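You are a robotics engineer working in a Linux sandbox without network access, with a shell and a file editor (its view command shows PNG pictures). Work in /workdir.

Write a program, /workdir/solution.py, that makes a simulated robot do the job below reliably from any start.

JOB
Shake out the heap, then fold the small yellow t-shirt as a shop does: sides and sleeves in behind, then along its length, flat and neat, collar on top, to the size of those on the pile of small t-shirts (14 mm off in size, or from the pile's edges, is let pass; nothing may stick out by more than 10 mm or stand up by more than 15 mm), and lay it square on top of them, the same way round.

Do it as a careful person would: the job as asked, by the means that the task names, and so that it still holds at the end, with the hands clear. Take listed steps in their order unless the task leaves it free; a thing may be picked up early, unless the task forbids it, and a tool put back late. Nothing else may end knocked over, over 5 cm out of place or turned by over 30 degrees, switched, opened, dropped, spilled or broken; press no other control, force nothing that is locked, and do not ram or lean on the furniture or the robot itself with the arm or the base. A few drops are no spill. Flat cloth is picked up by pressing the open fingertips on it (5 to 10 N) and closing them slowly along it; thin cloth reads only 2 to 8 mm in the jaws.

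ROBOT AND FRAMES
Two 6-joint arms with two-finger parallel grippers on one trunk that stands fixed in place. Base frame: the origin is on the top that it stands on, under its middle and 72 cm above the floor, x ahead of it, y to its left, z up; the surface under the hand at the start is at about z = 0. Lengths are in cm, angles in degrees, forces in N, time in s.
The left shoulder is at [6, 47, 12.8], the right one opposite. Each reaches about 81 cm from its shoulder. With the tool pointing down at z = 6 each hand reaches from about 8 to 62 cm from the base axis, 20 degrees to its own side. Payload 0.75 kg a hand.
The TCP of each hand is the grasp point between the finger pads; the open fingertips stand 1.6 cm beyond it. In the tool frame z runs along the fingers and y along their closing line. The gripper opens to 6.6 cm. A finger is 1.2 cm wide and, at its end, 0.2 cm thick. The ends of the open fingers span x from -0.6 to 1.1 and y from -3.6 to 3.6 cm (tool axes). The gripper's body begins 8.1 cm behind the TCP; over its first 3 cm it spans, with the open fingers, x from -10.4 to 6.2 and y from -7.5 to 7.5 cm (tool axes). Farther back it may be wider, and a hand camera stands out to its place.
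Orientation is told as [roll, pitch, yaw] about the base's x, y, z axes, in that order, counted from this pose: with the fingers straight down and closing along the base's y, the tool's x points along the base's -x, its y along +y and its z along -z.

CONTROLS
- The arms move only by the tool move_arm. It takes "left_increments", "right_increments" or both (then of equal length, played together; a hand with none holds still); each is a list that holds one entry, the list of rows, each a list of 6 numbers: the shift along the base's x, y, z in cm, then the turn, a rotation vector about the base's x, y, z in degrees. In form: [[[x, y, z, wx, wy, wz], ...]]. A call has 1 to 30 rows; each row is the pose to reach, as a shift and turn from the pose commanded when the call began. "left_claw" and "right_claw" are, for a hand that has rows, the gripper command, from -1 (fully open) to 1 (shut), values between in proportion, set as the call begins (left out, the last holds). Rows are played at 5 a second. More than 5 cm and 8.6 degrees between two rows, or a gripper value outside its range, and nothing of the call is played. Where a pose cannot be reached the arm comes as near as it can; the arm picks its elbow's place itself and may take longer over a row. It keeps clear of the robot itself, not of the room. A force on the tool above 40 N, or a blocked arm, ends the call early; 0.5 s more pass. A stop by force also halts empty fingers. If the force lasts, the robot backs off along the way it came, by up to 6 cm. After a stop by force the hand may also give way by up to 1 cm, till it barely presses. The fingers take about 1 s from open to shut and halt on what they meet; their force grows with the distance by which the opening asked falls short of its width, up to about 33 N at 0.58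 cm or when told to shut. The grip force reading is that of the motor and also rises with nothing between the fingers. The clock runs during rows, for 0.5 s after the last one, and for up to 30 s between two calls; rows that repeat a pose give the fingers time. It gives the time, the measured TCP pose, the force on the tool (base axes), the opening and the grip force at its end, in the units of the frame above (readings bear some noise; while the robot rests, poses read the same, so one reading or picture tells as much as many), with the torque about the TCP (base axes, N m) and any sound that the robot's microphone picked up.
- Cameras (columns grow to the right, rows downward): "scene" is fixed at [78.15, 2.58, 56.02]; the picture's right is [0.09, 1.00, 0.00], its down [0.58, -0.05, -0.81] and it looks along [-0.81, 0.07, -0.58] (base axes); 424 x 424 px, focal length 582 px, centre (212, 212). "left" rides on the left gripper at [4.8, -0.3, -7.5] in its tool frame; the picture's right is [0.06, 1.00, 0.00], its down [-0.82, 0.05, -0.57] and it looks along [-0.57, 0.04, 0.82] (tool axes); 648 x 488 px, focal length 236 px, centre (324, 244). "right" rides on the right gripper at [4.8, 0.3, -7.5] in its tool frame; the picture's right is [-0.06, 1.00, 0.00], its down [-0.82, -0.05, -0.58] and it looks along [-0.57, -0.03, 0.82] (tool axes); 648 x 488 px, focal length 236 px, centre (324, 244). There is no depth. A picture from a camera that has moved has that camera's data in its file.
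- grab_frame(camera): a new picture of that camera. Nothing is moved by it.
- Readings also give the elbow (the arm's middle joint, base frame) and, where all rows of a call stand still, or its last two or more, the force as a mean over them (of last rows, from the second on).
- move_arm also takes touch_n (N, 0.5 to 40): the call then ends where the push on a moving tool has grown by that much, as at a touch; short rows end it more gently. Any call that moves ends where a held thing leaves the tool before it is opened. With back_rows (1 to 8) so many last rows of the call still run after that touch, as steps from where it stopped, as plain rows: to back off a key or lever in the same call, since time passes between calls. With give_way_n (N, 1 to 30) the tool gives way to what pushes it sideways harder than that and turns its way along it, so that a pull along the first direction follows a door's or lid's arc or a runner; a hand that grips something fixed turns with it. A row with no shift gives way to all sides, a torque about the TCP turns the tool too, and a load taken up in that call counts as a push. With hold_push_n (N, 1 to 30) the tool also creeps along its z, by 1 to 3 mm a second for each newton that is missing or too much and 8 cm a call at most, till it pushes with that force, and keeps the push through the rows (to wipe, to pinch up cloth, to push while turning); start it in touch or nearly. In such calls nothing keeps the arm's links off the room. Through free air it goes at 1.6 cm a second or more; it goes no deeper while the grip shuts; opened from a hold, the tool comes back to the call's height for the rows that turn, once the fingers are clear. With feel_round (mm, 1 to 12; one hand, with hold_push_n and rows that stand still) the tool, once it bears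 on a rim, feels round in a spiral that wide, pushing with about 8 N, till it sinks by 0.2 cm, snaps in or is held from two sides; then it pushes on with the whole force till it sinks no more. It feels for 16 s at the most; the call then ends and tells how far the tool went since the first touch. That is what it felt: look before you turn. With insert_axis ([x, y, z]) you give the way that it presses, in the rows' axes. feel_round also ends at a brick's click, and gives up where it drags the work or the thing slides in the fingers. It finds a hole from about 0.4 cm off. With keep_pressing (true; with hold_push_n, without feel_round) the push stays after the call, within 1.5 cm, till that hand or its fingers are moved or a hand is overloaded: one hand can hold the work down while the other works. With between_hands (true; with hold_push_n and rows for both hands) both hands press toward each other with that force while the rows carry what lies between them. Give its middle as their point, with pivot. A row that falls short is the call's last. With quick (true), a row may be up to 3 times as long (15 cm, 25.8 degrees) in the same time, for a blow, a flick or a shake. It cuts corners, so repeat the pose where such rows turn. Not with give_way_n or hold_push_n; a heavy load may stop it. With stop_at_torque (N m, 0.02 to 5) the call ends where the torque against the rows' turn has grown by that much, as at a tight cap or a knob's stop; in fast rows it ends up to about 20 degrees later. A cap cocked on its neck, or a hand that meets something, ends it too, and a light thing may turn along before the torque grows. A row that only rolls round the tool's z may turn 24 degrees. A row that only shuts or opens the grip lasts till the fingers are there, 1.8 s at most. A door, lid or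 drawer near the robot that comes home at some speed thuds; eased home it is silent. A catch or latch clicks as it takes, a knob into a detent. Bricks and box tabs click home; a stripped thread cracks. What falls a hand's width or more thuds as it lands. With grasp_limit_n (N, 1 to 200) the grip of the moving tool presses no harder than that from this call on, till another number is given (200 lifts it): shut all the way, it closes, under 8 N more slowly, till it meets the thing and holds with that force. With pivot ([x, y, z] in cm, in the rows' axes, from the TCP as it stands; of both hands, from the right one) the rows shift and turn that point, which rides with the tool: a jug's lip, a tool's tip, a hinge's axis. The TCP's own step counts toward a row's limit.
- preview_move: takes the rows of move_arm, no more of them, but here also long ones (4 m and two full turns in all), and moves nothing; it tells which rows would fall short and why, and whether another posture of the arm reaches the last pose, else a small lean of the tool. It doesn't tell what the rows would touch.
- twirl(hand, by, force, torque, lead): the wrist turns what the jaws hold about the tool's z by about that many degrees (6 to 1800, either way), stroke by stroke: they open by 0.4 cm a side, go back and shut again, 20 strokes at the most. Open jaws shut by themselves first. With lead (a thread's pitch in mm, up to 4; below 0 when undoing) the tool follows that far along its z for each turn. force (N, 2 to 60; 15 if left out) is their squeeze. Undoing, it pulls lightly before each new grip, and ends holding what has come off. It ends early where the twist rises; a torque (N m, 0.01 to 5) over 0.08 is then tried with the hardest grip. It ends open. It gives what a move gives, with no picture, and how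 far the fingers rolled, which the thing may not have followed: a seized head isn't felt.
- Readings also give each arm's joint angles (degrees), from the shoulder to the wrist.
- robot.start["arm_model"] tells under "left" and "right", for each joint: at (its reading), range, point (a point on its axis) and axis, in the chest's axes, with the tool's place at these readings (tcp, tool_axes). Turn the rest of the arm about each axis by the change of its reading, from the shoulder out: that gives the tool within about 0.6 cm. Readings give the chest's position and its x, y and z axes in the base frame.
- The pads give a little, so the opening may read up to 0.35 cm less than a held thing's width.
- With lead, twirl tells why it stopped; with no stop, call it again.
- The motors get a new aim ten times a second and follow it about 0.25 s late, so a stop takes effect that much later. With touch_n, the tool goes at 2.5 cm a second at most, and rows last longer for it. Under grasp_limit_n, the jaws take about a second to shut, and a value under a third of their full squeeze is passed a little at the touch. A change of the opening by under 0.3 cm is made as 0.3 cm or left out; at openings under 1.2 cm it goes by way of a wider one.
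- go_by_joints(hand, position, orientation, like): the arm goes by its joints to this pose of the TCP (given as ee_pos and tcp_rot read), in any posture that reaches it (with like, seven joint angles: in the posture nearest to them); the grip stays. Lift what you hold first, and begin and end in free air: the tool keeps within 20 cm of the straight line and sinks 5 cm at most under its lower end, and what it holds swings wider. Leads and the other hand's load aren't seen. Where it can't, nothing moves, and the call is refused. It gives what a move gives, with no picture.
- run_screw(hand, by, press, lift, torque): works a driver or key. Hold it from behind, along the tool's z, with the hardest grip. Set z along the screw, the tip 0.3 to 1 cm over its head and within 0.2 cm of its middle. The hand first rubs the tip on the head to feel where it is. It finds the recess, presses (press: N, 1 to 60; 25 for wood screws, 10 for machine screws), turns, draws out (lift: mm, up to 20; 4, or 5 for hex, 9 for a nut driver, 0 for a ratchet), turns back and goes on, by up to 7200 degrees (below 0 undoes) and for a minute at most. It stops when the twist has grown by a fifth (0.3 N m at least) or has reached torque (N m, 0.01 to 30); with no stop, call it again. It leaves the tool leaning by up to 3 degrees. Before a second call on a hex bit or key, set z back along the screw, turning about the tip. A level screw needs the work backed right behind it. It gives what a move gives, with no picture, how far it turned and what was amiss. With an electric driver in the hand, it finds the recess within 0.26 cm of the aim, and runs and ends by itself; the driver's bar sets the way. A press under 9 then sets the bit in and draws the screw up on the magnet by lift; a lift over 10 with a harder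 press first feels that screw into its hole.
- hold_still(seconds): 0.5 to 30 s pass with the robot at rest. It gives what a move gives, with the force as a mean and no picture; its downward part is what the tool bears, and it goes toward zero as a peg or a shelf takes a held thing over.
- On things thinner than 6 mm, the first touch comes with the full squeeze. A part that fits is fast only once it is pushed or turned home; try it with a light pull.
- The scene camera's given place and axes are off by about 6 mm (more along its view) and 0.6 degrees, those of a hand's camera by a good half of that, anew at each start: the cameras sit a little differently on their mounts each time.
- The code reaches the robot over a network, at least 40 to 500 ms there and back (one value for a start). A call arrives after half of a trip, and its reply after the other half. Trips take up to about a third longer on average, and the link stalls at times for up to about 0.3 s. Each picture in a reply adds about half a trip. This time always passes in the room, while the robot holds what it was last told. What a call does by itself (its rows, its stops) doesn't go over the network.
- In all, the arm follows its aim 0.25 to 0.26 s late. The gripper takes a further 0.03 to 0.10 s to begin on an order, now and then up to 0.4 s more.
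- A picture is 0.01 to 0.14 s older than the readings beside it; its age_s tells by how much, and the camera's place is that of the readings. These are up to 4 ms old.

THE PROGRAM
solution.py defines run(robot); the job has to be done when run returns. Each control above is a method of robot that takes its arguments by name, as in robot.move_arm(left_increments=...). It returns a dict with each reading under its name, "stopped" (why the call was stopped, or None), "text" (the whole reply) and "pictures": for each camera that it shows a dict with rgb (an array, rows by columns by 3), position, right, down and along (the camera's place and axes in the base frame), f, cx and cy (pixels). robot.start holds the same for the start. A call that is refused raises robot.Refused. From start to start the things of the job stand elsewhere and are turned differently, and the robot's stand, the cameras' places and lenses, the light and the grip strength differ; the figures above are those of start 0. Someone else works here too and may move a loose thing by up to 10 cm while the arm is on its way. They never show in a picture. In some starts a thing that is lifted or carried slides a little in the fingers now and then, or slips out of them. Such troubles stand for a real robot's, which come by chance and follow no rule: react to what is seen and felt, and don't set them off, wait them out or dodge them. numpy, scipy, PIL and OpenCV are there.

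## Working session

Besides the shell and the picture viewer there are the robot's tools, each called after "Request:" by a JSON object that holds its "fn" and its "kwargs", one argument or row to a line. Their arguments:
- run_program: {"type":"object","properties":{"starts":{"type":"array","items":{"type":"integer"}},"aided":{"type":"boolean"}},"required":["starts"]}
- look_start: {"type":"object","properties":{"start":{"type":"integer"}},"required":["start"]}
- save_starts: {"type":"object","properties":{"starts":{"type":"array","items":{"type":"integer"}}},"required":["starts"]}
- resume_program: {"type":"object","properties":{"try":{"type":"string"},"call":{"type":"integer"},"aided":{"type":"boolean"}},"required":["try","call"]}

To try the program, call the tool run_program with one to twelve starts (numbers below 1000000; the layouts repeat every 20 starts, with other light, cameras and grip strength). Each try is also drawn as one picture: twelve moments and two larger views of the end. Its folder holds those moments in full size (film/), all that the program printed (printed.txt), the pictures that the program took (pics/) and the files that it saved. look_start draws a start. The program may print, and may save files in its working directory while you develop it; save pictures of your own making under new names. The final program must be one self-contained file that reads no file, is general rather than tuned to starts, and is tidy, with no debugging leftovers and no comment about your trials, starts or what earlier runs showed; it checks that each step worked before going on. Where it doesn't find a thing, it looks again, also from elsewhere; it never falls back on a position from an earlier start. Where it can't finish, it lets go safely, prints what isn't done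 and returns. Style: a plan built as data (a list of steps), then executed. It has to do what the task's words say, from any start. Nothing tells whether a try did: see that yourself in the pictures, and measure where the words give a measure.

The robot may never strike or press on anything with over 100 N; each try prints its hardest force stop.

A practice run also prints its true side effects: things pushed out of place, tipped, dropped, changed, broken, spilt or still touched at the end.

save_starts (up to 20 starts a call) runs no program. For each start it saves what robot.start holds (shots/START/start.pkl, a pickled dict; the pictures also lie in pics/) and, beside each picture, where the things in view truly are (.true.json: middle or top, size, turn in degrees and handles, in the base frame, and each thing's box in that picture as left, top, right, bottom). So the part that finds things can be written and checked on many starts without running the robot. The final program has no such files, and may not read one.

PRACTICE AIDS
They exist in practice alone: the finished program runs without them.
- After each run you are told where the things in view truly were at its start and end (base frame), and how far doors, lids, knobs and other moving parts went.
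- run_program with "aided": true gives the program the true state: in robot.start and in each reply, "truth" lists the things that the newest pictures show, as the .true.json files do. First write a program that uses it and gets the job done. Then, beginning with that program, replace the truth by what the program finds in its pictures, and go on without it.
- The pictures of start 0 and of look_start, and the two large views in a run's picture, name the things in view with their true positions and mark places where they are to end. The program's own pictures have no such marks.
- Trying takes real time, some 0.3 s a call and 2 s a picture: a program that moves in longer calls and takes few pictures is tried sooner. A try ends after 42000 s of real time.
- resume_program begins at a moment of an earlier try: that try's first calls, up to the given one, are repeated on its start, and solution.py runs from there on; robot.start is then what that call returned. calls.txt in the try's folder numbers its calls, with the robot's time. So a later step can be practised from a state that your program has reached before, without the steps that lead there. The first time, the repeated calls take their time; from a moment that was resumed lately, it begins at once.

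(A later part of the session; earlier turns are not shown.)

```bash
cd /workdir && cat src/a_base.py src/b_see.py src/c_move.py
```

```text
import contextlib
import itertools
from typing import NamedTuple

import cv2
import numpy as np
from scipy.ndimage import (binary_fill_holes, distance_transform_edt, gaussian_filter1d, map_coordinates,
                           maximum_filter1d, minimum_filter1d)
from scipy.optimize import least_squares
from scipy.spatial import cKDTree
from scipy.spatial.transform import Rotation

# ---------------------------------------------------------------- geometry

HANDS = ("left", "right")
SIDE = {"left": 1, "right": -1}
OTHER = {"left": "right", "right": "left"}
SHOULDER = {hand: np.array([6.0, 47.0 * SIDE[hand], 12.8]) for hand in HANDS}
UPPER_ARM, FOREARM, WRIST_TO_TIP, TCP_TO_TIP = 30.6, 30.0, 21.6, 1.6
FULL_GAP = 6.6
UP = np.array([0.0, 0.0, 1.0])


def norm(v):
    return np.sqrt(np.square(v).sum(-1))


def unit(v):
    return np.asarray(v, float) / np.maximum(norm(v), 1e-9)[..., None]


def dot(a, b):
    return (a * b).sum(-1)


def cross(a, b):
    return a[..., [1, 2, 0]] * b[..., [2, 0, 1]] - a[..., [2, 0, 1]] * b[..., [1, 2, 0]]


def at(point, z=0.0):
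    """The point at height z over or under the given one."""
    return np.array([point[0], point[1], z], float)


def heading(degrees):
    return np.array([np.cos(np.radians(degrees)), np.sin(np.radians(degrees)), 0.0])


def azimuth(v):
    return np.degrees(np.arctan2(v[1], v[0]))


def wrap(degrees):
    return (degrees + 180) % 360 - 180


def turn(vector):
    """Rotation matrix of a rotation vector in degrees."""
    return cv2.Rodrigues(np.radians(np.asarray(vector, float)))[0]


def turn_between(a, b):
    return Rotation.from_matrix(b @ a.T).as_rotvec(degrees=True)


def attitude(yaw, lean=0.0, toward=None):
    """The fingers turned by yaw, their tips leaning toward an azimuth (the yaw, if none is given)."""
    return turn(lean * heading((yaw if toward is None else toward) - 90)) @ turn(yaw * UP)


class Pose(NamedTuple):
    """The point between the fingertips, and the hand's turn from pointing straight down."""
    tip: np.ndarray
    rot: np.ndarray

    @property
    def tcp(self):
        return self.tip + TCP_TO_TIP * self.rot[:, 2]

    def shifted(self, by):
        return Pose(self.tip + by, self.rot)

    def toward(self, other, part):
        return Pose(self.tip + part * (other.tip - self.tip),
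                    turn(part * turn_between(self.rot, other.rot)) @ self.rot)


def outward(hand, point):
    """Azimuth of a point as seen from the hand's shoulder."""
    return azimuth(at(point) - SHOULDER[hand])


def joint_lines(hand, pose):
    """A point on each of the six joint axes and its direction, from the shoulder out. Takes many poses at once."""
    shoulder, along = SHOULDER[hand], -pose.rot[..., 2]
    wrist = pose.tip - WRIST_TO_TIP * along
    reach, span = unit(wrist - shoulder), np.clip(norm(wrist - shoulder), 5, UPPER_ARM + FOREARM - 0.01)[..., None]
    across = unit(cross(UP, reach))
    ahead = (UPPER_ARM ** 2 + span ** 2 - FOREARM ** 2) / (2 * span)
    elbow = shoulder + ahead * reach + np.sqrt(UPPER_ARM ** 2 - ahead ** 2) * cross(reach, across)
    forearm = unit(wrist - elbow)
    hinge = unit(cross(forearm, along))
    return [(shoulder, UP), (shoulder, across), (elbow, across), (wrist, forearm), (wrist, hinge), (wrist, along)]


def displaced(lines, offsets, point, rot):
    """Where a frame on the hand gets to when each joint is turned by its offset."""
    for (origin, axis), offset in zip(lines[::-1], offsets[::-1]):
        step = turn(axis * offset)
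        point, rot = origin + step @ (point - origin), step @ rot
    return point, rot


# Balls (x, y, z, radius) round the fingers, their rail, the camera, the motor and the wrist, from the fingertips.
HAND_BALLS = np.array([[0, 0, 1.5, 1.5], [0, -2, 6.5, 2.6], [0, 2, 6.5, 2.6], [0, -5, 11.2, 3.4], [0, 5, 11.2, 3.4],
                       [-3, 0, 12, 4], [7, 0, 13, 4.6], [0, 0, 17, 4], [0, 0, 21.6, 4.5]])
FOREARM_BALLS = np.linspace(0.2, 1, 5)[:, None]
RADII = np.r_[HAND_BALLS[:, 3], np.full(len(FOREARM_BALLS), 4.0)]


def arm_balls(hand, pose):
    """The middles of balls that cover the hand and the forearm."""
    (elbow, _), (wrist, _) = joint_lines(hand, pose)[2:4]
    return np.concatenate([pose.tip + HAND_BALLS[:, :3] @ pose.rot.swapaxes(-1, -2),
                           wrist[..., None, :] + FOREARM_BALLS * (elbow - wrist)[..., None, :]], -2)


def room_between(poses):
    a, b = (arm_balls(hand, poses[hand]) for hand in HANDS)
    return (norm(a[..., None, :] - b[..., None, :, :]) - RADII[:, None] - RADII).min((-1, -2))


def wrist_roll(hand, pose):
    hinge = joint_lines(hand, pose)[4][1]
    return np.degrees(np.arctan2(dot(hinge, pose.rot[..., 0]), dot(hinge, pose.rot[..., 1])))


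def in_reach(hand, pose, spare=1.0):
    """Whether the arm gets there with its wrist bent and clear of the table, the post, the wall and itself."""
    _, (shoulder, across), (elbow, _), (wrist, forearm), (_, hinge), (_, along) = joint_lines(hand, pose)
    bend = np.degrees(np.arccos(np.clip(dot(forearm, along), -1, 1)))
    balls, body = arm_balls(hand, pose), slice(3, len(HAND_BALLS))
    own_arm = [at(shoulder, 4)] + [shoulder + part * (elbow - shoulder)[..., None, :] for part in np.arange(0, 1, 0.2)]
    margins = [norm(wrist - shoulder) - 14, 59.8 - norm(wrist - shoulder), (elbow[..., 2] - 24) / 1.5,
               (bend - 12) / 6, (121 - bend) / 4, (dot(hinge, across) + 0.5) / 0.3,
               (dot(hinge, pose.rot[..., 1]) + 0.98) / 0.05, SHOULDER["left"][1] + 2.5 - elbow[..., 1],
               (balls[..., body, 2] - RADII[body]).min(-1),
               (norm(balls[..., :2]) - RADII - np.where(balls[..., 2] < 10, 4.0, 2.5)).min(-1),
               *((norm(balls[..., body, :] - spot) - RADII[body]).min(-1) - 5 for spot in own_arm)]
    return np.min(margins, 0) > spare
# ---------------------------------------------------------------- cameras

CELL = 0.25
MAP_ORIGIN = np.array([-4.0, -68.0])
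MAP = np.stack(np.meshgrid(np.arange(MAP_ORIGIN[0], 74, CELL), np.arange(MAP_ORIGIN[1], 50, CELL), [0.0],
                           indexing="ij"), -1)[:, :, 0]
# How far each camera's data may be off: six joint offsets, then the mount's shift and turn.
SPREAD = {"left": np.array([1.2, 0.5, 0.5, 3, 3, 3, 0.25, 0.25, 0.25, 0.3, 0.3, 0.3]),
          "right": np.array([1.2, 0.5, 0.5, 3, 3, 3, 0.25, 0.25, 0.25, 0.3, 0.3, 0.3]),
          "scene": np.array([0.5, 0.5, 0.8, 0.5, 0.5, 0.5])}

# Corners round one finger, from its tip.
FINGER = np.array([[-0.6, 0, 0], [0.6, 0, 0], [-0.6, 0.3, 0], [-1.6, 0, 7], [1.4, 0, 7], [-1.9, 4.5, 6], [1.4, 4.5, 6],
                   [-2, 5, 9], [3, 0, 9]])


def blur(image, sigma):
    return cv2.GaussianBlur(np.asarray(image, np.float32), (0, 0), sigma)


def disc(radius):
    return cv2.getStructuringElement(cv2.MORPH_ELLIPSE, (2 * radius + 1, 2 * radius + 1))


def grown(mask, radius):
    return cv2.dilate(mask.astype(np.uint8), disc(radius)) > 0


def shrunk(mask, radius):
    return cv2.erode(mask.astype(np.uint8), disc(radius)) > 0


def largest(mask):
    count, labels, stats, _ = cv2.connectedComponentsWithStats(mask.astype(np.uint8))
    return labels == 1 + stats[1:, cv2.CC_STAT_AREA].argmax() if count > 1 else mask


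class View:
    """One picture, its camera's place, and what each pixel shows by its colour."""

    def __init__(self, camera, picture, reading=None, gap=FULL_GAP):
        self.camera, self.rgb, self.focal, self.reading, self.gap = camera, picture["rgb"], picture["f"], reading, gap
        self.centre = np.array([picture["cx"], picture["cy"]]) - 0.5
        axes = np.array([picture["right"], picture["down"], picture["along"]]).T
        self.told = np.array(picture["position"], float), Rotation.from_matrix(axes).as_matrix()
        self.place, self.axes = self.told
        self.lines = joint_lines(camera, reading) if camera in HANDS else []
        self.light = np.log(self.rgb.sum(2, dtype=np.float32) + 30)
        self._sort_colours()

    def _sort_colours(self):
        """Colours are judged against the table's, which takes out the camera's cast and exposure."""
        smooth = blur(self.rgb, 0.8) + 3
        red, green, blue = np.log(smooth).transpose(2, 0, 1)
        warm, gold, level = red - green, green - blue, smooth.sum(2)
        rows, columns = np.indices(level.shape)
        rays = self.rays(np.stack([columns, rows], -1))
        spots = self.place + rays * (self.place[2] / np.maximum(-rays[..., 2:], 1e-3))
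        table = (abs(spots[..., 0] - 35) < 30) & (abs(spots[..., 1] + 5) < 50) & (warm > 0.2) & (level > 130)
        if table.sum() < 500:
            table = level >= np.median(level)
        warm0, gold0, level0 = (np.median(a[table]) for a in (warm, gold, level))
        self.tint = (gold - gold0) - 1.5 * (warm - warm0)
        self.pale = (gold0 + warm0) - (gold + warm)
        self.level = level / level0
        self.yellow = (self.tint > 0.23) & (self.pale < 0.35) & (self.level > 0.2)
        self.wood = shrunk((abs(self.tint) < 0.2) & (abs(self.pale) < 0.4) & (self.level > 0.35), 2)

    def correct(self, error):
        (place, axes), self.error = self.told, error
        self.place, self.axes = displaced(self.lines, error[:-6], place + axes @ error[-6:-3], axes @ turn(error[-3:]))

    def open_pixels(self):
        """The pixels that the camera's own fingers leave free."""
        fingers = np.zeros(self.light.shape, np.uint8)
        if self.reading:
            tip, rot = displaced(self.lines, self.error[:-6], *self.reading)
            for side in (1, -1):
                corners = tip + ((FINGER + [0, self.gap / 2, 0]) * [1, side, 1]) @ rot.T
                cv2.fillConvexPoly(fingers, cv2.convexHull(self.pixels(corners).astype(np.int32)), 1)
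        return ~grown(fingers, 9)

    def rays(self, pixels):
        flat = (pixels - self.centre) / self.focal
        return np.concatenate([flat, np.ones_like(flat[..., :1])], -1) @ self.axes.T

    def spots(self, pixels, z=0.0):
        rays = self.rays(pixels)
        return self.place + rays * ((z - self.place[2]) / rays[..., 2:])

    def pixels(self, points):
        local = (points - self.place) @ self.axes
        return self.centre + self.focal * local[..., :2] / np.maximum(local[..., 2:], 1e-2)

    def sample(self, image, points):
        """The values that an image of this view has at a grid of points; zero outside of the view."""
        where = np.clip(self.pixels(points), -9, 9999).astype(np.float32)
        return cv2.remap(np.asarray(image, np.float32), where, None, cv2.INTER_LINEAR)


def feature_matches(views):
    """Pairs of pixels that show the same spot of the room, for the pairs of views of one hand."""
    sift = cv2.SIFT_create(2000, contrastThreshold=0.01)
    found = [sift.detectAndCompute(cv2.cvtColor(view.rgb, cv2.COLOR_RGB2GRAY), None) for view in views]
    matches = []
    for (a, (keys_a, marks_a)), (b, (keys_b, marks_b)) in itertools.combinations(zip(views, found), 2):
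        if a.camera != b.camera or min(len(keys_a), len(keys_b)) < 25:
            continue
        pairs = np.array([keys_a[best.queryIdx].pt + keys_b[best.trainIdx].pt
                          for best, second in cv2.BFMatcher().knnMatch(marks_a, marks_b, k=2)
                          if best.distance < 0.75 * second.distance]).reshape(-1, 4) - 0.25
        pairs = pairs[norm(pairs[:, :2] - pairs[:, 2:]) > 3]
        if len(pairs) < 25:
            continue
        _, agree = cv2.findEssentialMat((pairs[:, :2] - a.centre) / a.focal, (pairs[:, 2:] - b.centre) / b.focal,
                                        np.eye(3), cv2.RANSAC, 0.999, 1 / a.focal)
        if agree is not None and np.count_nonzero(agree) >= 22:
            pairs = pairs[agree.ravel() > 0]
            matches.append((a, b, pairs[::1 + len(pairs) // 150]))
    return matches


def grain_map(view):
    """The table's grain as seen from straight above, and where the view shows it."""
    shown = (view.sample(view.wood, MAP) > 0.5) & (norm(MAP - at(view.place)) < 1.7 * view.place[2])
    light = view.sample(blur(view.light, 0.8), MAP) * shown
    fine, coarse = (blur(light, sigma) / (blur(shown, sigma) + 1e-4) for sigma in (0.7, 2.5))
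    shown = shrunk(shown, 3)
    return np.clip(fine - coarse, -0.05, 0.05) * shown, shown


def grain_matches(views, search, half=14):
    """Pairs of pixels that show the same spot of the table, each with a weight for either direction."""
    matches = []
    grains = [grain_map(view) for view in views]
    wide = half + search
    for (a, (grain_a, shown_a)), (b, (grain_b, shown_b)) in itertools.combinations(zip(views, grains), 2):
        shared = cv2.blur(np.float32(shown_a & shown_b), (2 * half + 1, 2 * half + 1))
        rows = []
        for i, j in wide + 18 * np.argwhere(shared[wide:-wide:18, wide:-wide:18] > 0.97):
            score = cv2.matchTemplate(grain_b[i - wide:i + wide + 1, j - wide:j + wide + 1],
                                      grain_a[i - half:i + half + 1, j - half:j + half + 1], cv2.TM_CCOEFF_NORMED)
            u, v = np.unravel_index(score.argmax(), score.shape)
            if score[u, v] < 0.55 or min(u, v) == 0 or max(u, v) == 2 * search:
                continue
            peak = score[u - 1:u + 2, v - 1:v + 2].astype(float)
            slope = np.array([peak[2, 1] - peak[0, 1], peak[1, 2] - peak[1, 0]]) / 2
            skew = (peak[0, 2] + peak[2, 0] - peak[2, 2] - peak[0, 0]) / 4
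            curve = np.array([[2 * peak[1, 1] - peak[2, 1] - peak[0, 1], skew],
                              [skew, 2 * peak[1, 1] - peak[1, 2] - peak[1, 0]]])
            sharpness, directions = np.linalg.eigh(curve)
            if sharpness[0] > 1e-6:
                shift = np.clip(np.linalg.solve(curve, slope), -1, 1) + [u - search, v - search]
                weight = (directions * np.sqrt(sharpness / sharpness[1]) * [0.5, 1]).T
                rows.append(np.r_[a.pixels(MAP[i, j]), b.pixels(MAP[i, j] + at(shift * CELL)), weight.ravel()])
        if len(rows) > 3:
            matches.append((a, b, np.array(rows)))
    return matches


def fit_camera_errors(views):
    """The errors that make all views agree, and for each hand how many spots of the table bear them out."""
    def errors(scaled):
        return {name: part * SPREAD[name] for name, part in zip(SPREAD, np.split(scaled, [12, 24]))}

    def off_line(a, b, pairs):
        rays_a, rays_b, base = a.rays(pairs[:, :2]), b.rays(pairs[:, 2:]), b.place - a.place
        plane_a, plane_b = np.cross(base, rays_a), np.cross(base, rays_b)
        scale = np.hypot(norm(plane_b @ a.axes[:, :2]), norm(plane_a @ b.axes[:, :2]))
        return a.focal * (rays_a * plane_b).sum(1) / scale

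    def off_spot(a, b, rows):
        apart = (a.spots(rows[:, :2]) - b.spots(rows[:, 2:4]))[:, :2]
        return np.einsum("nij,nj->ni", rows[:, 4:].reshape(-1, 2, 2), apart) / 0.1

    def misfit(scaled):
        for view in views:
            view.correct(errors(scaled)[view.camera])
        off = np.concatenate([[0.0]] + [off_line(*m) for m in features] + [off_spot(*m).ravel() for m in grain])
        return np.r_[off / (1 + off ** 2) ** 0.4, 1.5 * scaled]

    features, grain, scaled = feature_matches(views), [], np.zeros(30)
    for search in (0, 12, 6):
        if search:
            grain = grain_matches(views, search)
        scaled = least_squares(misfit, scaled, max_nfev=30, ftol=1e-4).x
        misfit(scaled)
    support = {hand: sum(int((norm(off_spot(*m)) < 1).sum()) for m in grain if hand in (m[0].camera, m[1].camera))
               for hand in HANDS}
    return errors(scaled), support


# ---------------------------------------------------------------- arms

SAG = 1.1  # A hand that has borne on something hangs lower by this much once it is free.


class Setback(Exception):
    """A step did not work out."""


class Arms:
    """Moves the fingertips to true poses, making up for the errors that the cameras have shown."""

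    def __init__(self, robot):
        self.robot, self.state = robot, robot.start
        self.errors = {name: 0 * spread for name, spread in SPREAD.items()}
        self.command = {hand: self.reading(hand) for hand in HANDS}
        self.aim = dict(self.command)

    def reading(self, hand):
        rot = Rotation.from_euler("xyz", self.state[hand + "_tcp_rot"], degrees=True).as_matrix()
        return Pose(np.array(self.state[hand + "_ee_pos"]) - TCP_TO_TIP * rot[:, 2], rot)

    def pose(self, hand):
        reading = self.reading(hand)
        return Pose(*displaced(joint_lines(hand, reading), self.errors[hand][:6], *reading))

    def gap(self, hand):
        return self.state[hand + "_finger_gap"]

    def look(self, camera, picture=None):
        picture = picture or self.robot.grab_frame(camera=camera)["pictures"][camera]
        view = View(camera, picture, *((self.reading(camera), self.gap(camera)) if camera in HANDS else ()))
        view.correct(self.errors[camera])
        return view

    def play(self, paths, gaps=None, **options):
        """Play one pose a row for each hand; gaps are the finger openings to set at the start."""
        count = max(map(len, paths.values()))
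        for first in range(0, count, 30):
            call, ends = dict(options), {}
            for hand, path in paths.items():
                poses = [path[min(row, len(path) - 1)] for row in range(first, min(first + 30, count))]
                told = [Pose(*displaced(joint_lines(hand, p), -self.errors[hand][:6], *p)) for p in poses]
                start = self.command[hand]
                call[hand + "_increments"] = [[np.r_[p.tcp - start.tcp, turn_between(start.rot, p.rot)].tolist()
                                               for p in told]]
                if gaps and hand in gaps:
                    call[hand + "_claw"] = float(1 - 2 * gaps[hand] / FULL_GAP)
                ends[hand] = told[-1], poses[-1]
            self.state = self.robot.move_arm(**call)
            arrived = not self.state["stopped"] and all(norm(self.reading(hand).tip - told.tip) < 4
                                                        for hand, (told, _) in ends.items())
            for hand in paths:
                self.command[hand], self.aim[hand] = ends[hand]
                if self.state["stopped"] or "hold_push_n" in options:
                    self.take_stock(hand, SAG)
                elif not arrived or "out of reach" in self.state["text"]:
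                    self.take_stock(hand)
            if not arrived:
                return False
        return True

    def take_stock(self, hand, sag=0.0):
        """Count the next move from where the hand has got to, which makes up for its trailing."""
        self.command[hand], self.aim[hand] = self.reading(hand).shifted(-sag * UP), self.pose(hand).shifted(-sag * UP)

    def move(self, *stations, gaps=None, step=4.5, rest=0, **options):
        """Go through stations ({hand: pose}) on straight lines, by step cm a row at the most."""
        quick = step > 4.5
        paths = {hand: [self.aim[hand]] for station in stations for hand in station}
        for station in stations:
            legs = {hand: (path[-1], station.get(hand, path[-1])) for hand, path in paths.items()}
            rows = max(max(norm(b.tip - a.tip) / step, norm(turn_between(a.rot, b.rot)) / (20 if quick else 7.5))
                       for a, b in legs.values())
            rows = max(1, int(np.ceil(rows)))
            for hand, (a, b) in legs.items():
                paths[hand] += [a.toward(b, (row + 1) / rows) for row in range(rows)]
        if quick:
            options["quick"] = True
        return self.play({hand: path[1:] + path[-1:] * rest for hand, path in paths.items()}, gaps, **options)
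```

```bash
cd /workdir && cat src/d_cloth.py
```

```text
# ---------------------------------------------------------------- the shirt as seen from above

# The shirt's pattern: how far each place is from the middle line, and how far down from the collar.
NAPE, NECK, SEAM, CUFF_TOP, CUFF_END = (0, 1.2), (4.4, 0), (11.2, 3.3), (20.0, 10.2), (16.2, 16.0)
ARMPIT, HEM_CORNER, HEM_MIDDLE = (12.4, 14.8), (12.7, 34.2), (0, 34.6)
HALF_PATTERN = np.array([NAPE, NECK, SEAM, CUFF_TOP, CUFF_END, ARMPIT, HEM_CORNER, HEM_MIDDLE], float)
PATTERN = np.r_[HALF_PATTERN, HALF_PATTERN[-2:0:-1] * [-1, 1]]
PACE = 0.5


class Frame(NamedTuple):
    """Where a shirt lies: the point between the collar's two tips, and the azimuth from hem to collar."""
    origin: np.ndarray
    up: float

    @property
    def axes(self):
        return np.array([heading(self.up + 90), -heading(self.up)])

    def point(self, place, side=1):
        return self.origin + np.multiply(place, [side, 1]) @ self.axes

    def place(self, points):
        return (points - self.origin) @ self.axes.T


LEVEL = Frame(np.zeros(3), 0.0)


def paced(loop, smoothing):
    """Evenly spaced points along a closed line, running anticlockwise, and the outward normal at each."""
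    loop = loop if cv2.contourArea(np.float32(loop[:, :2]), True) > 0 else loop[::-1]
    loop = np.r_[loop, loop[:1]]
    run = np.r_[0, np.cumsum(norm(np.diff(loop, axis=0)))]
    points = np.stack([np.interp(np.arange(0, run[-1], PACE), run, column) for column in loop.T], 1)
    ahead = gaussian_filter1d(points, smoothing, axis=0, order=1, mode="wrap")
    return points, np.cross(ahead, UP) / np.maximum(norm(ahead), 1e-6)[:, None]


class Patch:
    """A region of the map with its outline."""

    def __init__(self, mask, seen):
        self.mask, self.seen = binary_fill_holes(largest(blur(mask, 0.8) > 0.5)), seen
        self.area = self.mask.sum() * CELL ** 2
        self.depth = CELL * (distance_transform_edt(self.mask) - distance_transform_edt(~self.mask) + 0.5 - self.mask)
        self.outline = self.normals = np.zeros((0, 3))
        if self.area > 4:
            cells = max(cv2.findContours(np.uint8(self.mask), cv2.RETR_EXTERNAL, cv2.CHAIN_APPROX_NONE)[0], key=len)
            loop = gaussian_filter1d(MAP[cells[:, 0, 1], cells[:, 0, 0]], 0.8, axis=0, mode="wrap")
            self.outline, self.normals = paced(loop, 1.2)
            self.outline += self.normals * CELL / 2
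            self.centre = MAP[self.mask].mean(0)
        self.in_sight = on_map(shrunk(seen, 3), self.outline) > 0.5

    def corners(self):
        """The outline's convex corners, each with its inward direction and how sharp it is."""
        def bend(reach):
            back, ahead = (np.roll(self.outline, by, 0) - self.outline for by in (reach, -reach))
            return wrap(azimuth(ahead.T) - azimuth(-back.T)), back + ahead

        (fine, _), (coarse, inward) = bend(2), bend(5)
        sharpness = np.minimum(fine + 15, coarse) / 90
        peaks = (fine + coarse == maximum_filter1d(fine + coarse, 9, mode="wrap")) & (sharpness > 0.4)
        peaks &= minimum_filter1d(self.in_sight, 5, mode="wrap")
        return [Corner(self.outline[i], unit(inward[i]), min(sharpness[i], 1.0)) for i in np.flatnonzero(peaks)]


class Corner(NamedTuple):
    point: np.ndarray
    inward: np.ndarray
    worth: float


def on_map(values, points):
    cells = (np.asarray(points)[..., :2] - MAP_ORIGIN) / CELL
    return map_coordinates(np.float32(values), cells.reshape(-1, 2).T, order=1, mode="nearest").reshape(cells.shape[:-1])


def seen_from(view, pixels, z):
    seen = view.sample(view.open_pixels(), MAP + z * UP) > 0.99
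    return Patch(seen & (view.sample(pixels, MAP + z * UP) > 0.5), seen)


def common(patches):
    """What some view shows and no view rules out."""
    shown = np.any([patch.mask for patch in patches], 0)
    ruled_out = np.any([patch.seen & (patch.depth < -CELL) for patch in patches], 0)
    return Patch(shown & ~ruled_out, np.any([patch.seen for patch in patches], 0))


class Cloth:
    """The yellow shirt on the table, from several views."""

    def __init__(self, views, z=0.3):
        self.views, self.z = views, z
        self.sights = [seen_from(view, view.yellow, z) for view in views]
        self.patch = common(self.sights)

    def loose_ends(self):
        """Corners to take hold of. Those that lie flat show at one spot from all sides, and are worth more."""
        found = [(view, corner) for view, sight in zip(self.views, self.sights) if sight.area > 4
                 for corner in sight.corners() if on_map(self.patch.depth, corner.point) > -0.8]
        ends = [corner._replace(worth=0.3 * corner.worth) for corner in self.patch.corners()]
        for view, corner in found:
            alike = [(v, c) for v, c in found if norm(c.point - corner.point) < 0.7 and c.inward @ corner.inward > 0.7]
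            slants = [(v.place - corner.point) / v.place[2] for v, _ in alike]
            flat = min(max(norm(a - b) for a in slants for b in slants) / 0.6, 1)
            point, inward, worth = (np.mean(values, 0) for values in zip(*(c for _, c in alike)))
            ends.append(Corner(point, unit(inward), worth * (0.5 + 0.5 * flat)))
        kept = []
        for end in sorted(ends, key=lambda end: -end.worth):
            if all(norm(end.point - other.point) > 2.5 for other in kept):
                kept.append(end)
        return kept


class Match:
    """A pattern laid over a patch so that as much of their outlines as can be runs together."""

    def __init__(self, patch, frame, pattern=PATTERN):
        self.patch, self.frame = patch, frame
        own_edge, own_normals = paced(LEVEL.point(pattern), 1.2)
        self.places = LEVEL.place(own_edge)
        outline, normals = patch.outline[patch.in_sight], patch.normals[patch.in_sight]
        tree = cKDTree(np.c_[outline, 2 * normals])
        for reach in (2.5, 2.0, 1.5, 1.5, 1.0, 1.0, 1.0, 1.0):
            rot = turn(self.frame.up * UP)
            edge = self.frame.origin + own_edge @ rot.T
            apart, nearest = tree.query(np.c_[edge, 2 * own_normals @ rot.T])
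            self.support = np.exp(-0.5 * (apart / reach) ** 2)
            normal = normals[nearest]
            slopes = np.c_[normal[:, :2], np.cross(edge - self.frame.origin, normal)[:, 2]] * self.support[:, None]
            off = ((outline[nearest] - edge) * normal).sum(1) * self.support
            change = np.linalg.solve(slopes.T @ slopes + 0.1 * np.eye(3), slopes.T @ off)
            self.frame = Frame(self.frame.origin + at(change), self.frame.up + np.degrees(change[2]))
        cells = (self.frame.point(pattern)[:, :2] - MAP_ORIGIN) / CELL
        inside = cv2.fillPoly(np.zeros(patch.mask.shape, np.uint8), [np.int32(cells[:, ::-1].round())], 1) > 0
        self.filled = (inside & patch.mask).sum() / max(inside.sum(), 1)
        self.spilt = (patch.mask & ~grown(inside, 4)).sum() / patch.mask.sum()
        self.score = self.support.mean() - 0.7 * self.spilt

    def near(self, place, side, radius):
        """How well the outline bears out the pattern round one of its places, from 0 to 1."""
        return self.support[norm(self.places - np.multiply(place, [side, 1])) < radius].mean()


def best_match(patch):
    """Tries the pattern in every direction, at the shift that most pieces of the outline vote for."""
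    outline, normals = patch.outline[patch.in_sight], patch.normals[patch.in_sight]
    own_edge, own_normals = paced(LEVEL.point(PATTERN), 1.2)
    guesses = []
    for up in range(0, 360, 6):
        rot = turn(up * UP)
        ours, theirs = np.nonzero(normals @ (own_normals @ rot.T).T > 0.96)
        shifts = outline[ours] - (own_edge @ rot.T)[theirs] - patch.centre
        votes = blur(np.histogram2d(shifts[:, 0], shifts[:, 1], 80, [[-40, 40]] * 2)[0], 1.2)
        middles = np.indices(votes.shape).transpose(1, 2, 0) - 39.5 - 17 * heading(up)[:2]
        votes *= norm(middles) < 11
        best = np.unravel_index(votes.argmax(), votes.shape)
        guesses.append((votes[best], Frame(patch.centre + at(np.subtract(best, 39.5)), up)))
    peaks = maximum_filter1d([votes for votes, _ in guesses], 3, mode="wrap")
    return max((Match(patch, frame) for (votes, frame), peak in zip(guesses, peaks) if votes == peak),
               key=lambda match: match.score)


class Box(NamedTuple):
    """A folded shirt: its middle, the azimuth of its collar, its width and its length."""
    centre: np.ndarray
    up: float
    width: float
    length: float

    @property
    def frame(self):
        return Frame(self.centre, self.up)

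    def beyond(self, points):
        """How far points lie outside the nearest edge."""
        return (abs(self.frame.place(points)) - [self.width / 2, self.length / 2]).max(-1)


def fit_box(patch, up):
    def box(values):
        return Box(at(values), *values[2:])

    outline = patch.outline[patch.in_sight]
    facing = np.exp(4j * np.radians(azimuth(patch.normals[patch.in_sight].T) - up)).sum()
    up += np.degrees(np.angle(facing)) / 4
    guess = np.r_[patch.centre[:2], up, np.ptp(Frame(patch.centre, up).place(outline), axis=0) - 1]
    return box(least_squares(lambda values: box(values).beyond(outline), guess, loss="cauchy", f_scale=0.5).x)
```

```bash
cd /workdir && cat src/f_hands.py src/g_push.py
```

```text
# ---------------------------------------------------------------- taking hold of cloth

# From here the two hands' cameras see the whole work area, and each is out of the other's way.
PARK = {hand: Pose(np.array([27, 4 + 24.5 * SIDE[hand], 40]), attitude(-90 * SIDE[hand], 15)) for hand in HANDS}
CAMERA_PLACE = np.array([-4.8, 0, 9.1])
LEANS = np.array(sorted(((a, b, 0) for a, b in itertools.product(range(-60, 61, 5), repeat=2) if np.hypot(a, b) < 63),
                        key=norm))
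LEAN_TURNS = Rotation.from_rotvec(LEANS, degrees=True).as_matrix()
HOVER, PINCH_FORCE, EMPTY_GAP = 4.0, 8.0, 0.07


class Grip(NamedTuple):
    """Where to pinch, the azimuth of the closing line, by how much it may differ, and the opening."""
    point: np.ndarray
    line: float
    play: float = 30
    gap: float = 3.5


def wish(tip, spin=0.0, lean=0.0, toward=0.0):
    """A place for the fingertips, with the hand's turn from where it stood, upright, when it took hold."""
    return Pose(tip, attitude(spin, lean, toward))


def holds(hand, grip):
    """The ways in which a hand can make a grip, as (cost, yaw, pose), the easiest first."""
    found = []
    for off, flip in itertools.product(np.arange(-grip.play, grip.play + 1, 15), (-90, 90)):
        yaw = grip.line + off + flip
        for lean in (0, 10, -10, 20, -20, 30, 40):
            lowest_corner = attitude(yaw, lean) @ [np.interp(lean, [-10, 0, 10, 40], [0.6, 0, -0.6, -1.0]), 0, 0]
            pose = Pose(at(grip.point) - lowest_corner, attitude(yaw, lean))
            if in_reach(hand, pose) and in_reach(hand, pose.shifted(HOVER * UP), 0.5):
                roll = wrap(yaw - outward(hand, pose.tip))
                found.append((abs(off) / 30 + abs(lean) / 40 + (lean / 30) ** 2 + (roll / 140) ** 2, yaw, pose))
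    return sorted(found, key=lambda hold: hold[0])


def above(pose):
    return pose.shifted(HOVER * UP + 5 * pose.rot[:, 2])


def eased(station):
    """The same places with the hands leaning just enough for reach and for room between them."""
    poses = {**PARK, **station}
    fits = {hand: np.flatnonzero(in_reach(hand, Pose(tip, LEAN_TURNS @ rot))) if hand in station else np.array([0])
            for hand, (tip, rot) in poses.items()}
    for some in (slice(1), slice(30), slice(0, 150, 3), slice(0, None, 7)):
        pairs = dict(zip(HANDS, np.ix_(*(fits[hand][some] for hand in HANDS))))
        room = room_between({hand: Pose(tip, LEAN_TURNS[pairs[hand]] @ rot) for hand, (tip, rot) in poses.items()})
        if (room > 1).any():
            cost = np.where(room > 1, sum(norm(LEANS[pairs[hand]]) ** 2 for hand in HANDS), np.inf)
            best = dict(zip(HANDS, np.unravel_index(cost.argmin(), cost.shape)))
            return {hand: Pose(tip, LEAN_TURNS[fits[hand][some][best[hand]]] @ rot) for hand, (tip, rot) in station.items()}
    raise Setback("a place is out of reach")


def passable(start, end):
    longest = max(norm(pose.tip - start[hand].tip) for hand, pose in end.items())
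    steps = [{hand: start[hand].toward(pose, part) for hand, pose in end.items()}
             for part in np.linspace(0, 1, 4 + int(longest / 8))]
    return (all(room_between({**PARK, **step}) > 0 and all(in_reach(*item, 0) for item in step.items())
                for step in steps[1:-1])
            and all(abs(np.diff([wrist_roll(hand, step[hand]) for step in steps])).max() < 180 for hand in end))


def midway(hand, start, end):
    """The pose half way, with the wrist rolled the way round that its joint allows."""
    pose = start.toward(end, 0.5)
    roll = (wrist_roll(hand, start) + wrist_roll(hand, end)) / 2
    return Pose(pose.tip, pose.rot @ attitude(roll - wrist_roll(hand, pose)))


def way(start, end, halvings=3):
    """Stations that lead from start to end."""
    if passable(start, end):
        return [end]
    if not halvings:
        raise Setback("the way is blocked")
    middle = eased({hand: midway(hand, start[hand], pose) for hand, pose in end.items()})
    return way(start, middle, halvings - 1) + way(middle, end, halvings - 1)


def route_poses(start, yaws, wishes):
    stations = [start]
    for wished in wishes:
        end = eased({hand: Pose(tip, rot @ attitude(yaws[hand])) for hand, (tip, rot) in wished.items()})
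        stations += way(stations[-1], end)
    return stations[1:]


def choose_holds(grips, route, hands=HANDS):
    """Which hand makes which grip, and how, so that the route (a function of {hand: grip}) can be gone after it."""
    options = []
    for order in itertools.permutations(hands, len(grips)):
        shares = dict(zip(order, grips))
        if route(shares):
            for choice in itertools.product(*(holds(*share) for share in shares.items())):
                cost = sum(cost - SIDE[hand] * pose.tip[1] / 20 for hand, (cost, _, pose) in zip(order, choice))
                options.append((cost, shares, choice))
    tried = set()
    for _, shares, choice in sorted(options, key=lambda option: option[0]):
        yaws, poses = ({hand: hold[k] for hand, hold in zip(shares, choice)} for k in (1, 2))
        if len(tried) < 40 and tuple(yaws.items()) not in tried and room_between({**PARK, **poses}) > 1:
            tried.add(tuple(yaws.items()))
            with contextlib.suppress(Setback):
                way(PARK, eased({hand: above(pose) for hand, pose in poses.items()}))
                last = route_poses(poses, yaws, route(shares))[-1]
                way(PARK, eased({hand: above(pose) for hand, pose in last.items()}))
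                return shares, yaws, poses
    raise Setback("the hands cannot get at the cloth there")


def viewpoints(target, slant, bearing, distance=30):
    """Poses of the right hand whose camera sees the target past the fingers, from that side; the easiest first."""
    sight = -np.cos(np.radians(slant)) * UP - np.sin(np.radians(slant)) * heading(bearing)
    poses = []
    for yaw in range(0, 360, 15):
        rot = attitude(yaw, slant, bearing + 180) @ attitude(0, -50)
        poses.append(Pose(target - distance * sight - rot @ CAMERA_PLACE, rot))
    return sorted((pose for pose in poses if in_reach("right", pose, 2)),
                  key=lambda pose: -pose.rot[2, 2] - 0.2 * pose.rot[:, 0] @ heading(outward("right", pose.tip)))


def outline_shift(patch, closer, point):
    """By how much a closer look shows the outline round a point shifted, and how ill it fits even so."""
    near = patch.outline[norm(patch.outline - at(point)) < 5]
    near = near[on_map(shrunk(closer.seen, 3), near) > 0.5]
    if len(near) < 6:
        return np.zeros(3), 0.0
    shifts = np.array([(x, y, 0) for x, y in itertools.product(np.arange(-1.5, 1.51, 0.1), repeat=2)])
    misfits = np.minimum(abs(on_map(closer.depth, near + shifts[:, None])), 1.5).mean(1)
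    best = np.argmin(misfits + 0.08 * norm(shifts))
    return shifts[best], misfits[best]


class Hands(Arms):
    """Pinches cloth, carries it along a route and lets go."""

    def __init__(self, robot):
        super().__init__(robot)
        self.yaws = {}

    def park(self):
        stations = [PARK]
        with contextlib.suppress(Setback):
            stations = way(self.aim, PARK)
        self.move(*stations, step=10, rest=1, gaps=dict.fromkeys(HANDS, FULL_GAP))

    def survey(self, z=0.3):
        self.park()
        return Cloth([self.look(hand) for hand in HANDS], z)

    def take(self, cloth, grips, route, hands=HANDS, floor=0.0, flat=True):
        """Pinches the cloth; returns {hand: grip}. The outline of flat cloth is used to aim from close by."""
        grips, self.yaws, poses = choose_holds(grips, route, hands)
        poses = {hand: pose.shifted(floor * UP) for hand, pose in poses.items()}
        self.go(*way(self.aim, {**PARK, **eased({hand: above(pose) for hand, pose in poses.items()})}),
                {hand: pose.shifted((HOVER + cloth.z - floor) * UP) for hand, pose in poses.items()},
                step=10, rest=1, gaps={hand: grip.gap for hand, grip in grips.items()})
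        for hand, grip in grips.items():
            self.take_stock(hand)
            closer = Cloth([self.look(hand)], cloth.z).patch
            shift, misfit = outline_shift(cloth.patch, closer, grip.point)
            self.robot.say("aim", hand, np.round(grip.point, 1), np.round(shift, 1), round(misfit, 2))  # DEV
            if flat and misfit < 0.3:
                poses[hand] = poses[hand].shifted(shift)
        self.move(*({hand: pose.shifted(z * UP) for hand, pose in poses.items()} for z in (0.9, 0.1)), step=3)
        self.play({hand: [self.aim[hand]] * 3 for hand in grips}, dict.fromkeys(grips, 0), hold_push_n=PINCH_FORCE)
        self.check_hold()
        return grips

    def go(self, *stations, **options):
        if not self.move(*stations, **options):
            raise Setback(self.state["stopped"] or "a hand did not get to its place")

    def check_hold(self):
        if any(self.gap(hand) < EMPTY_GAP for hand in self.yaws):
            raise Setback("the cloth is not in the fingers")

    def carry(self, wishes, **options):
        self.go(*route_poses(self.aim, self.yaws, wishes), **options)
        self.check_hold()

    def let_go(self, brush=None, gap=3.0):
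        """Opens the fingers, brushes them along to the wished places to lay the pinched ends down, and draws back."""
        ends = {hand: self.aim[hand] for hand in self.yaws}
        clear = {hand: pose.shifted(HOVER * UP) for hand, pose in ends.items()}
        with contextlib.suppress(Setback):
            ends = route_poses(self.aim, self.yaws, [brush])[-1] if brush else ends
            clear = eased({hand: above(pose) for hand, pose in ends.items()})
        paths = {hand: [self.aim[hand].toward(end, part) for part in (0.1, 0.4, 1)]
                 + [end.toward(clear[hand], part) for part in (0.25, 0.6, 1)] for hand, end in ends.items()}
        if paths:
            self.play(paths, dict.fromkeys(paths, gap), quick=True)
        self.yaws = {}


# ---------------------------------------------------------------- sliding the pile

PUSH_HEIGHT, TURN_DRAG = 1.0, 27.0


class Push(NamedTuple):
    """Two fingertips slide the pile along an arc: where they meet it, and the azimuth in which they face it."""
    pile: Box
    goal: Box
    touch: np.ndarray
    facing: float
    risk: float

    def at_part(self, part):
        """The place of the touch, and the pile's turn, after so much of the way."""
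        spin, chord = wrap(self.goal.up - self.pile.up), self.goal.centre - self.pile.centre
        stretch = part * np.sinc(part * spin / 360) / np.sinc(spin / 360)
        centre = self.pile.centre + stretch * turn((part - 1) * spin / 2 * UP) @ chord
        return centre + turn(part * spin * UP) @ (self.touch - self.pile.centre), part * spin


def plan_push(pile, goal):
    """The push along one arc to the goal. Its risk is under 1 where the fingers neither slip nor lose touch."""
    spin, chord = wrap(goal.up - pile.up), goal.centre - pile.centre
    course = azimuth(chord) - spin / 2
    quarter = round(wrap(course - pile.up) / 90)
    facing = pile.up + 90 * quarter
    depth, breadth = (pile.width, pile.length) if quarter % 2 else (pile.length, pile.width)
    slant = np.radians(wrap(course - facing))
    lever = -TURN_DRAG * np.radians(spin) / max(norm(chord), 0.1) / np.cos(slant) - depth / 2 * np.tan(slant)
    along = np.clip(lever, 5 - breadth / 2, breadth / 2 - 5)
    risk = max(abs(slant) / 0.4, abs(lever - along) / 1.5, abs(spin) / max(norm(chord), 0.1) / 4)
    return Push(pile, goal, pile.centre - depth / 2 * heading(facing) + along * heading(facing + 90), facing, risk)


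def push_poses(push):
    """A hand and its poses: high before the pile, low before it, along the arc, back from it and high again."""
    for lean, hand, flip in itertools.product((22, 15, 8), HANDS[::-1], (0, 180)):
        def pose(part, back, z):
            touch, spin = push.at_part(part)
            facing = push.facing + spin
            return Pose(at(touch - back * heading(facing), z), attitude(facing + flip, lean, facing))

        poses = [pose(0, 3.5, 13), pose(0, 3, 4), pose(0, 2.5, PUSH_HEIGHT),
                 *(pose(part, 0.6, PUSH_HEIGHT) for part in np.linspace(0, 1, 7)), pose(1, 3, 1.5), pose(1, 5, 13)]
        if all(in_reach(hand, p) for p in poses) and all(passable({hand: a}, {hand: b}) for a, b in zip(poses, poses[1:])):
            with contextlib.suppress(Setback):
                way(PARK, {hand: poses[-1]})
                return hand, way(PARK, {hand: poses[0]}), [{hand: p} for p in poses[1:]]
    raise Setback("no hand can push the pile that way")
```

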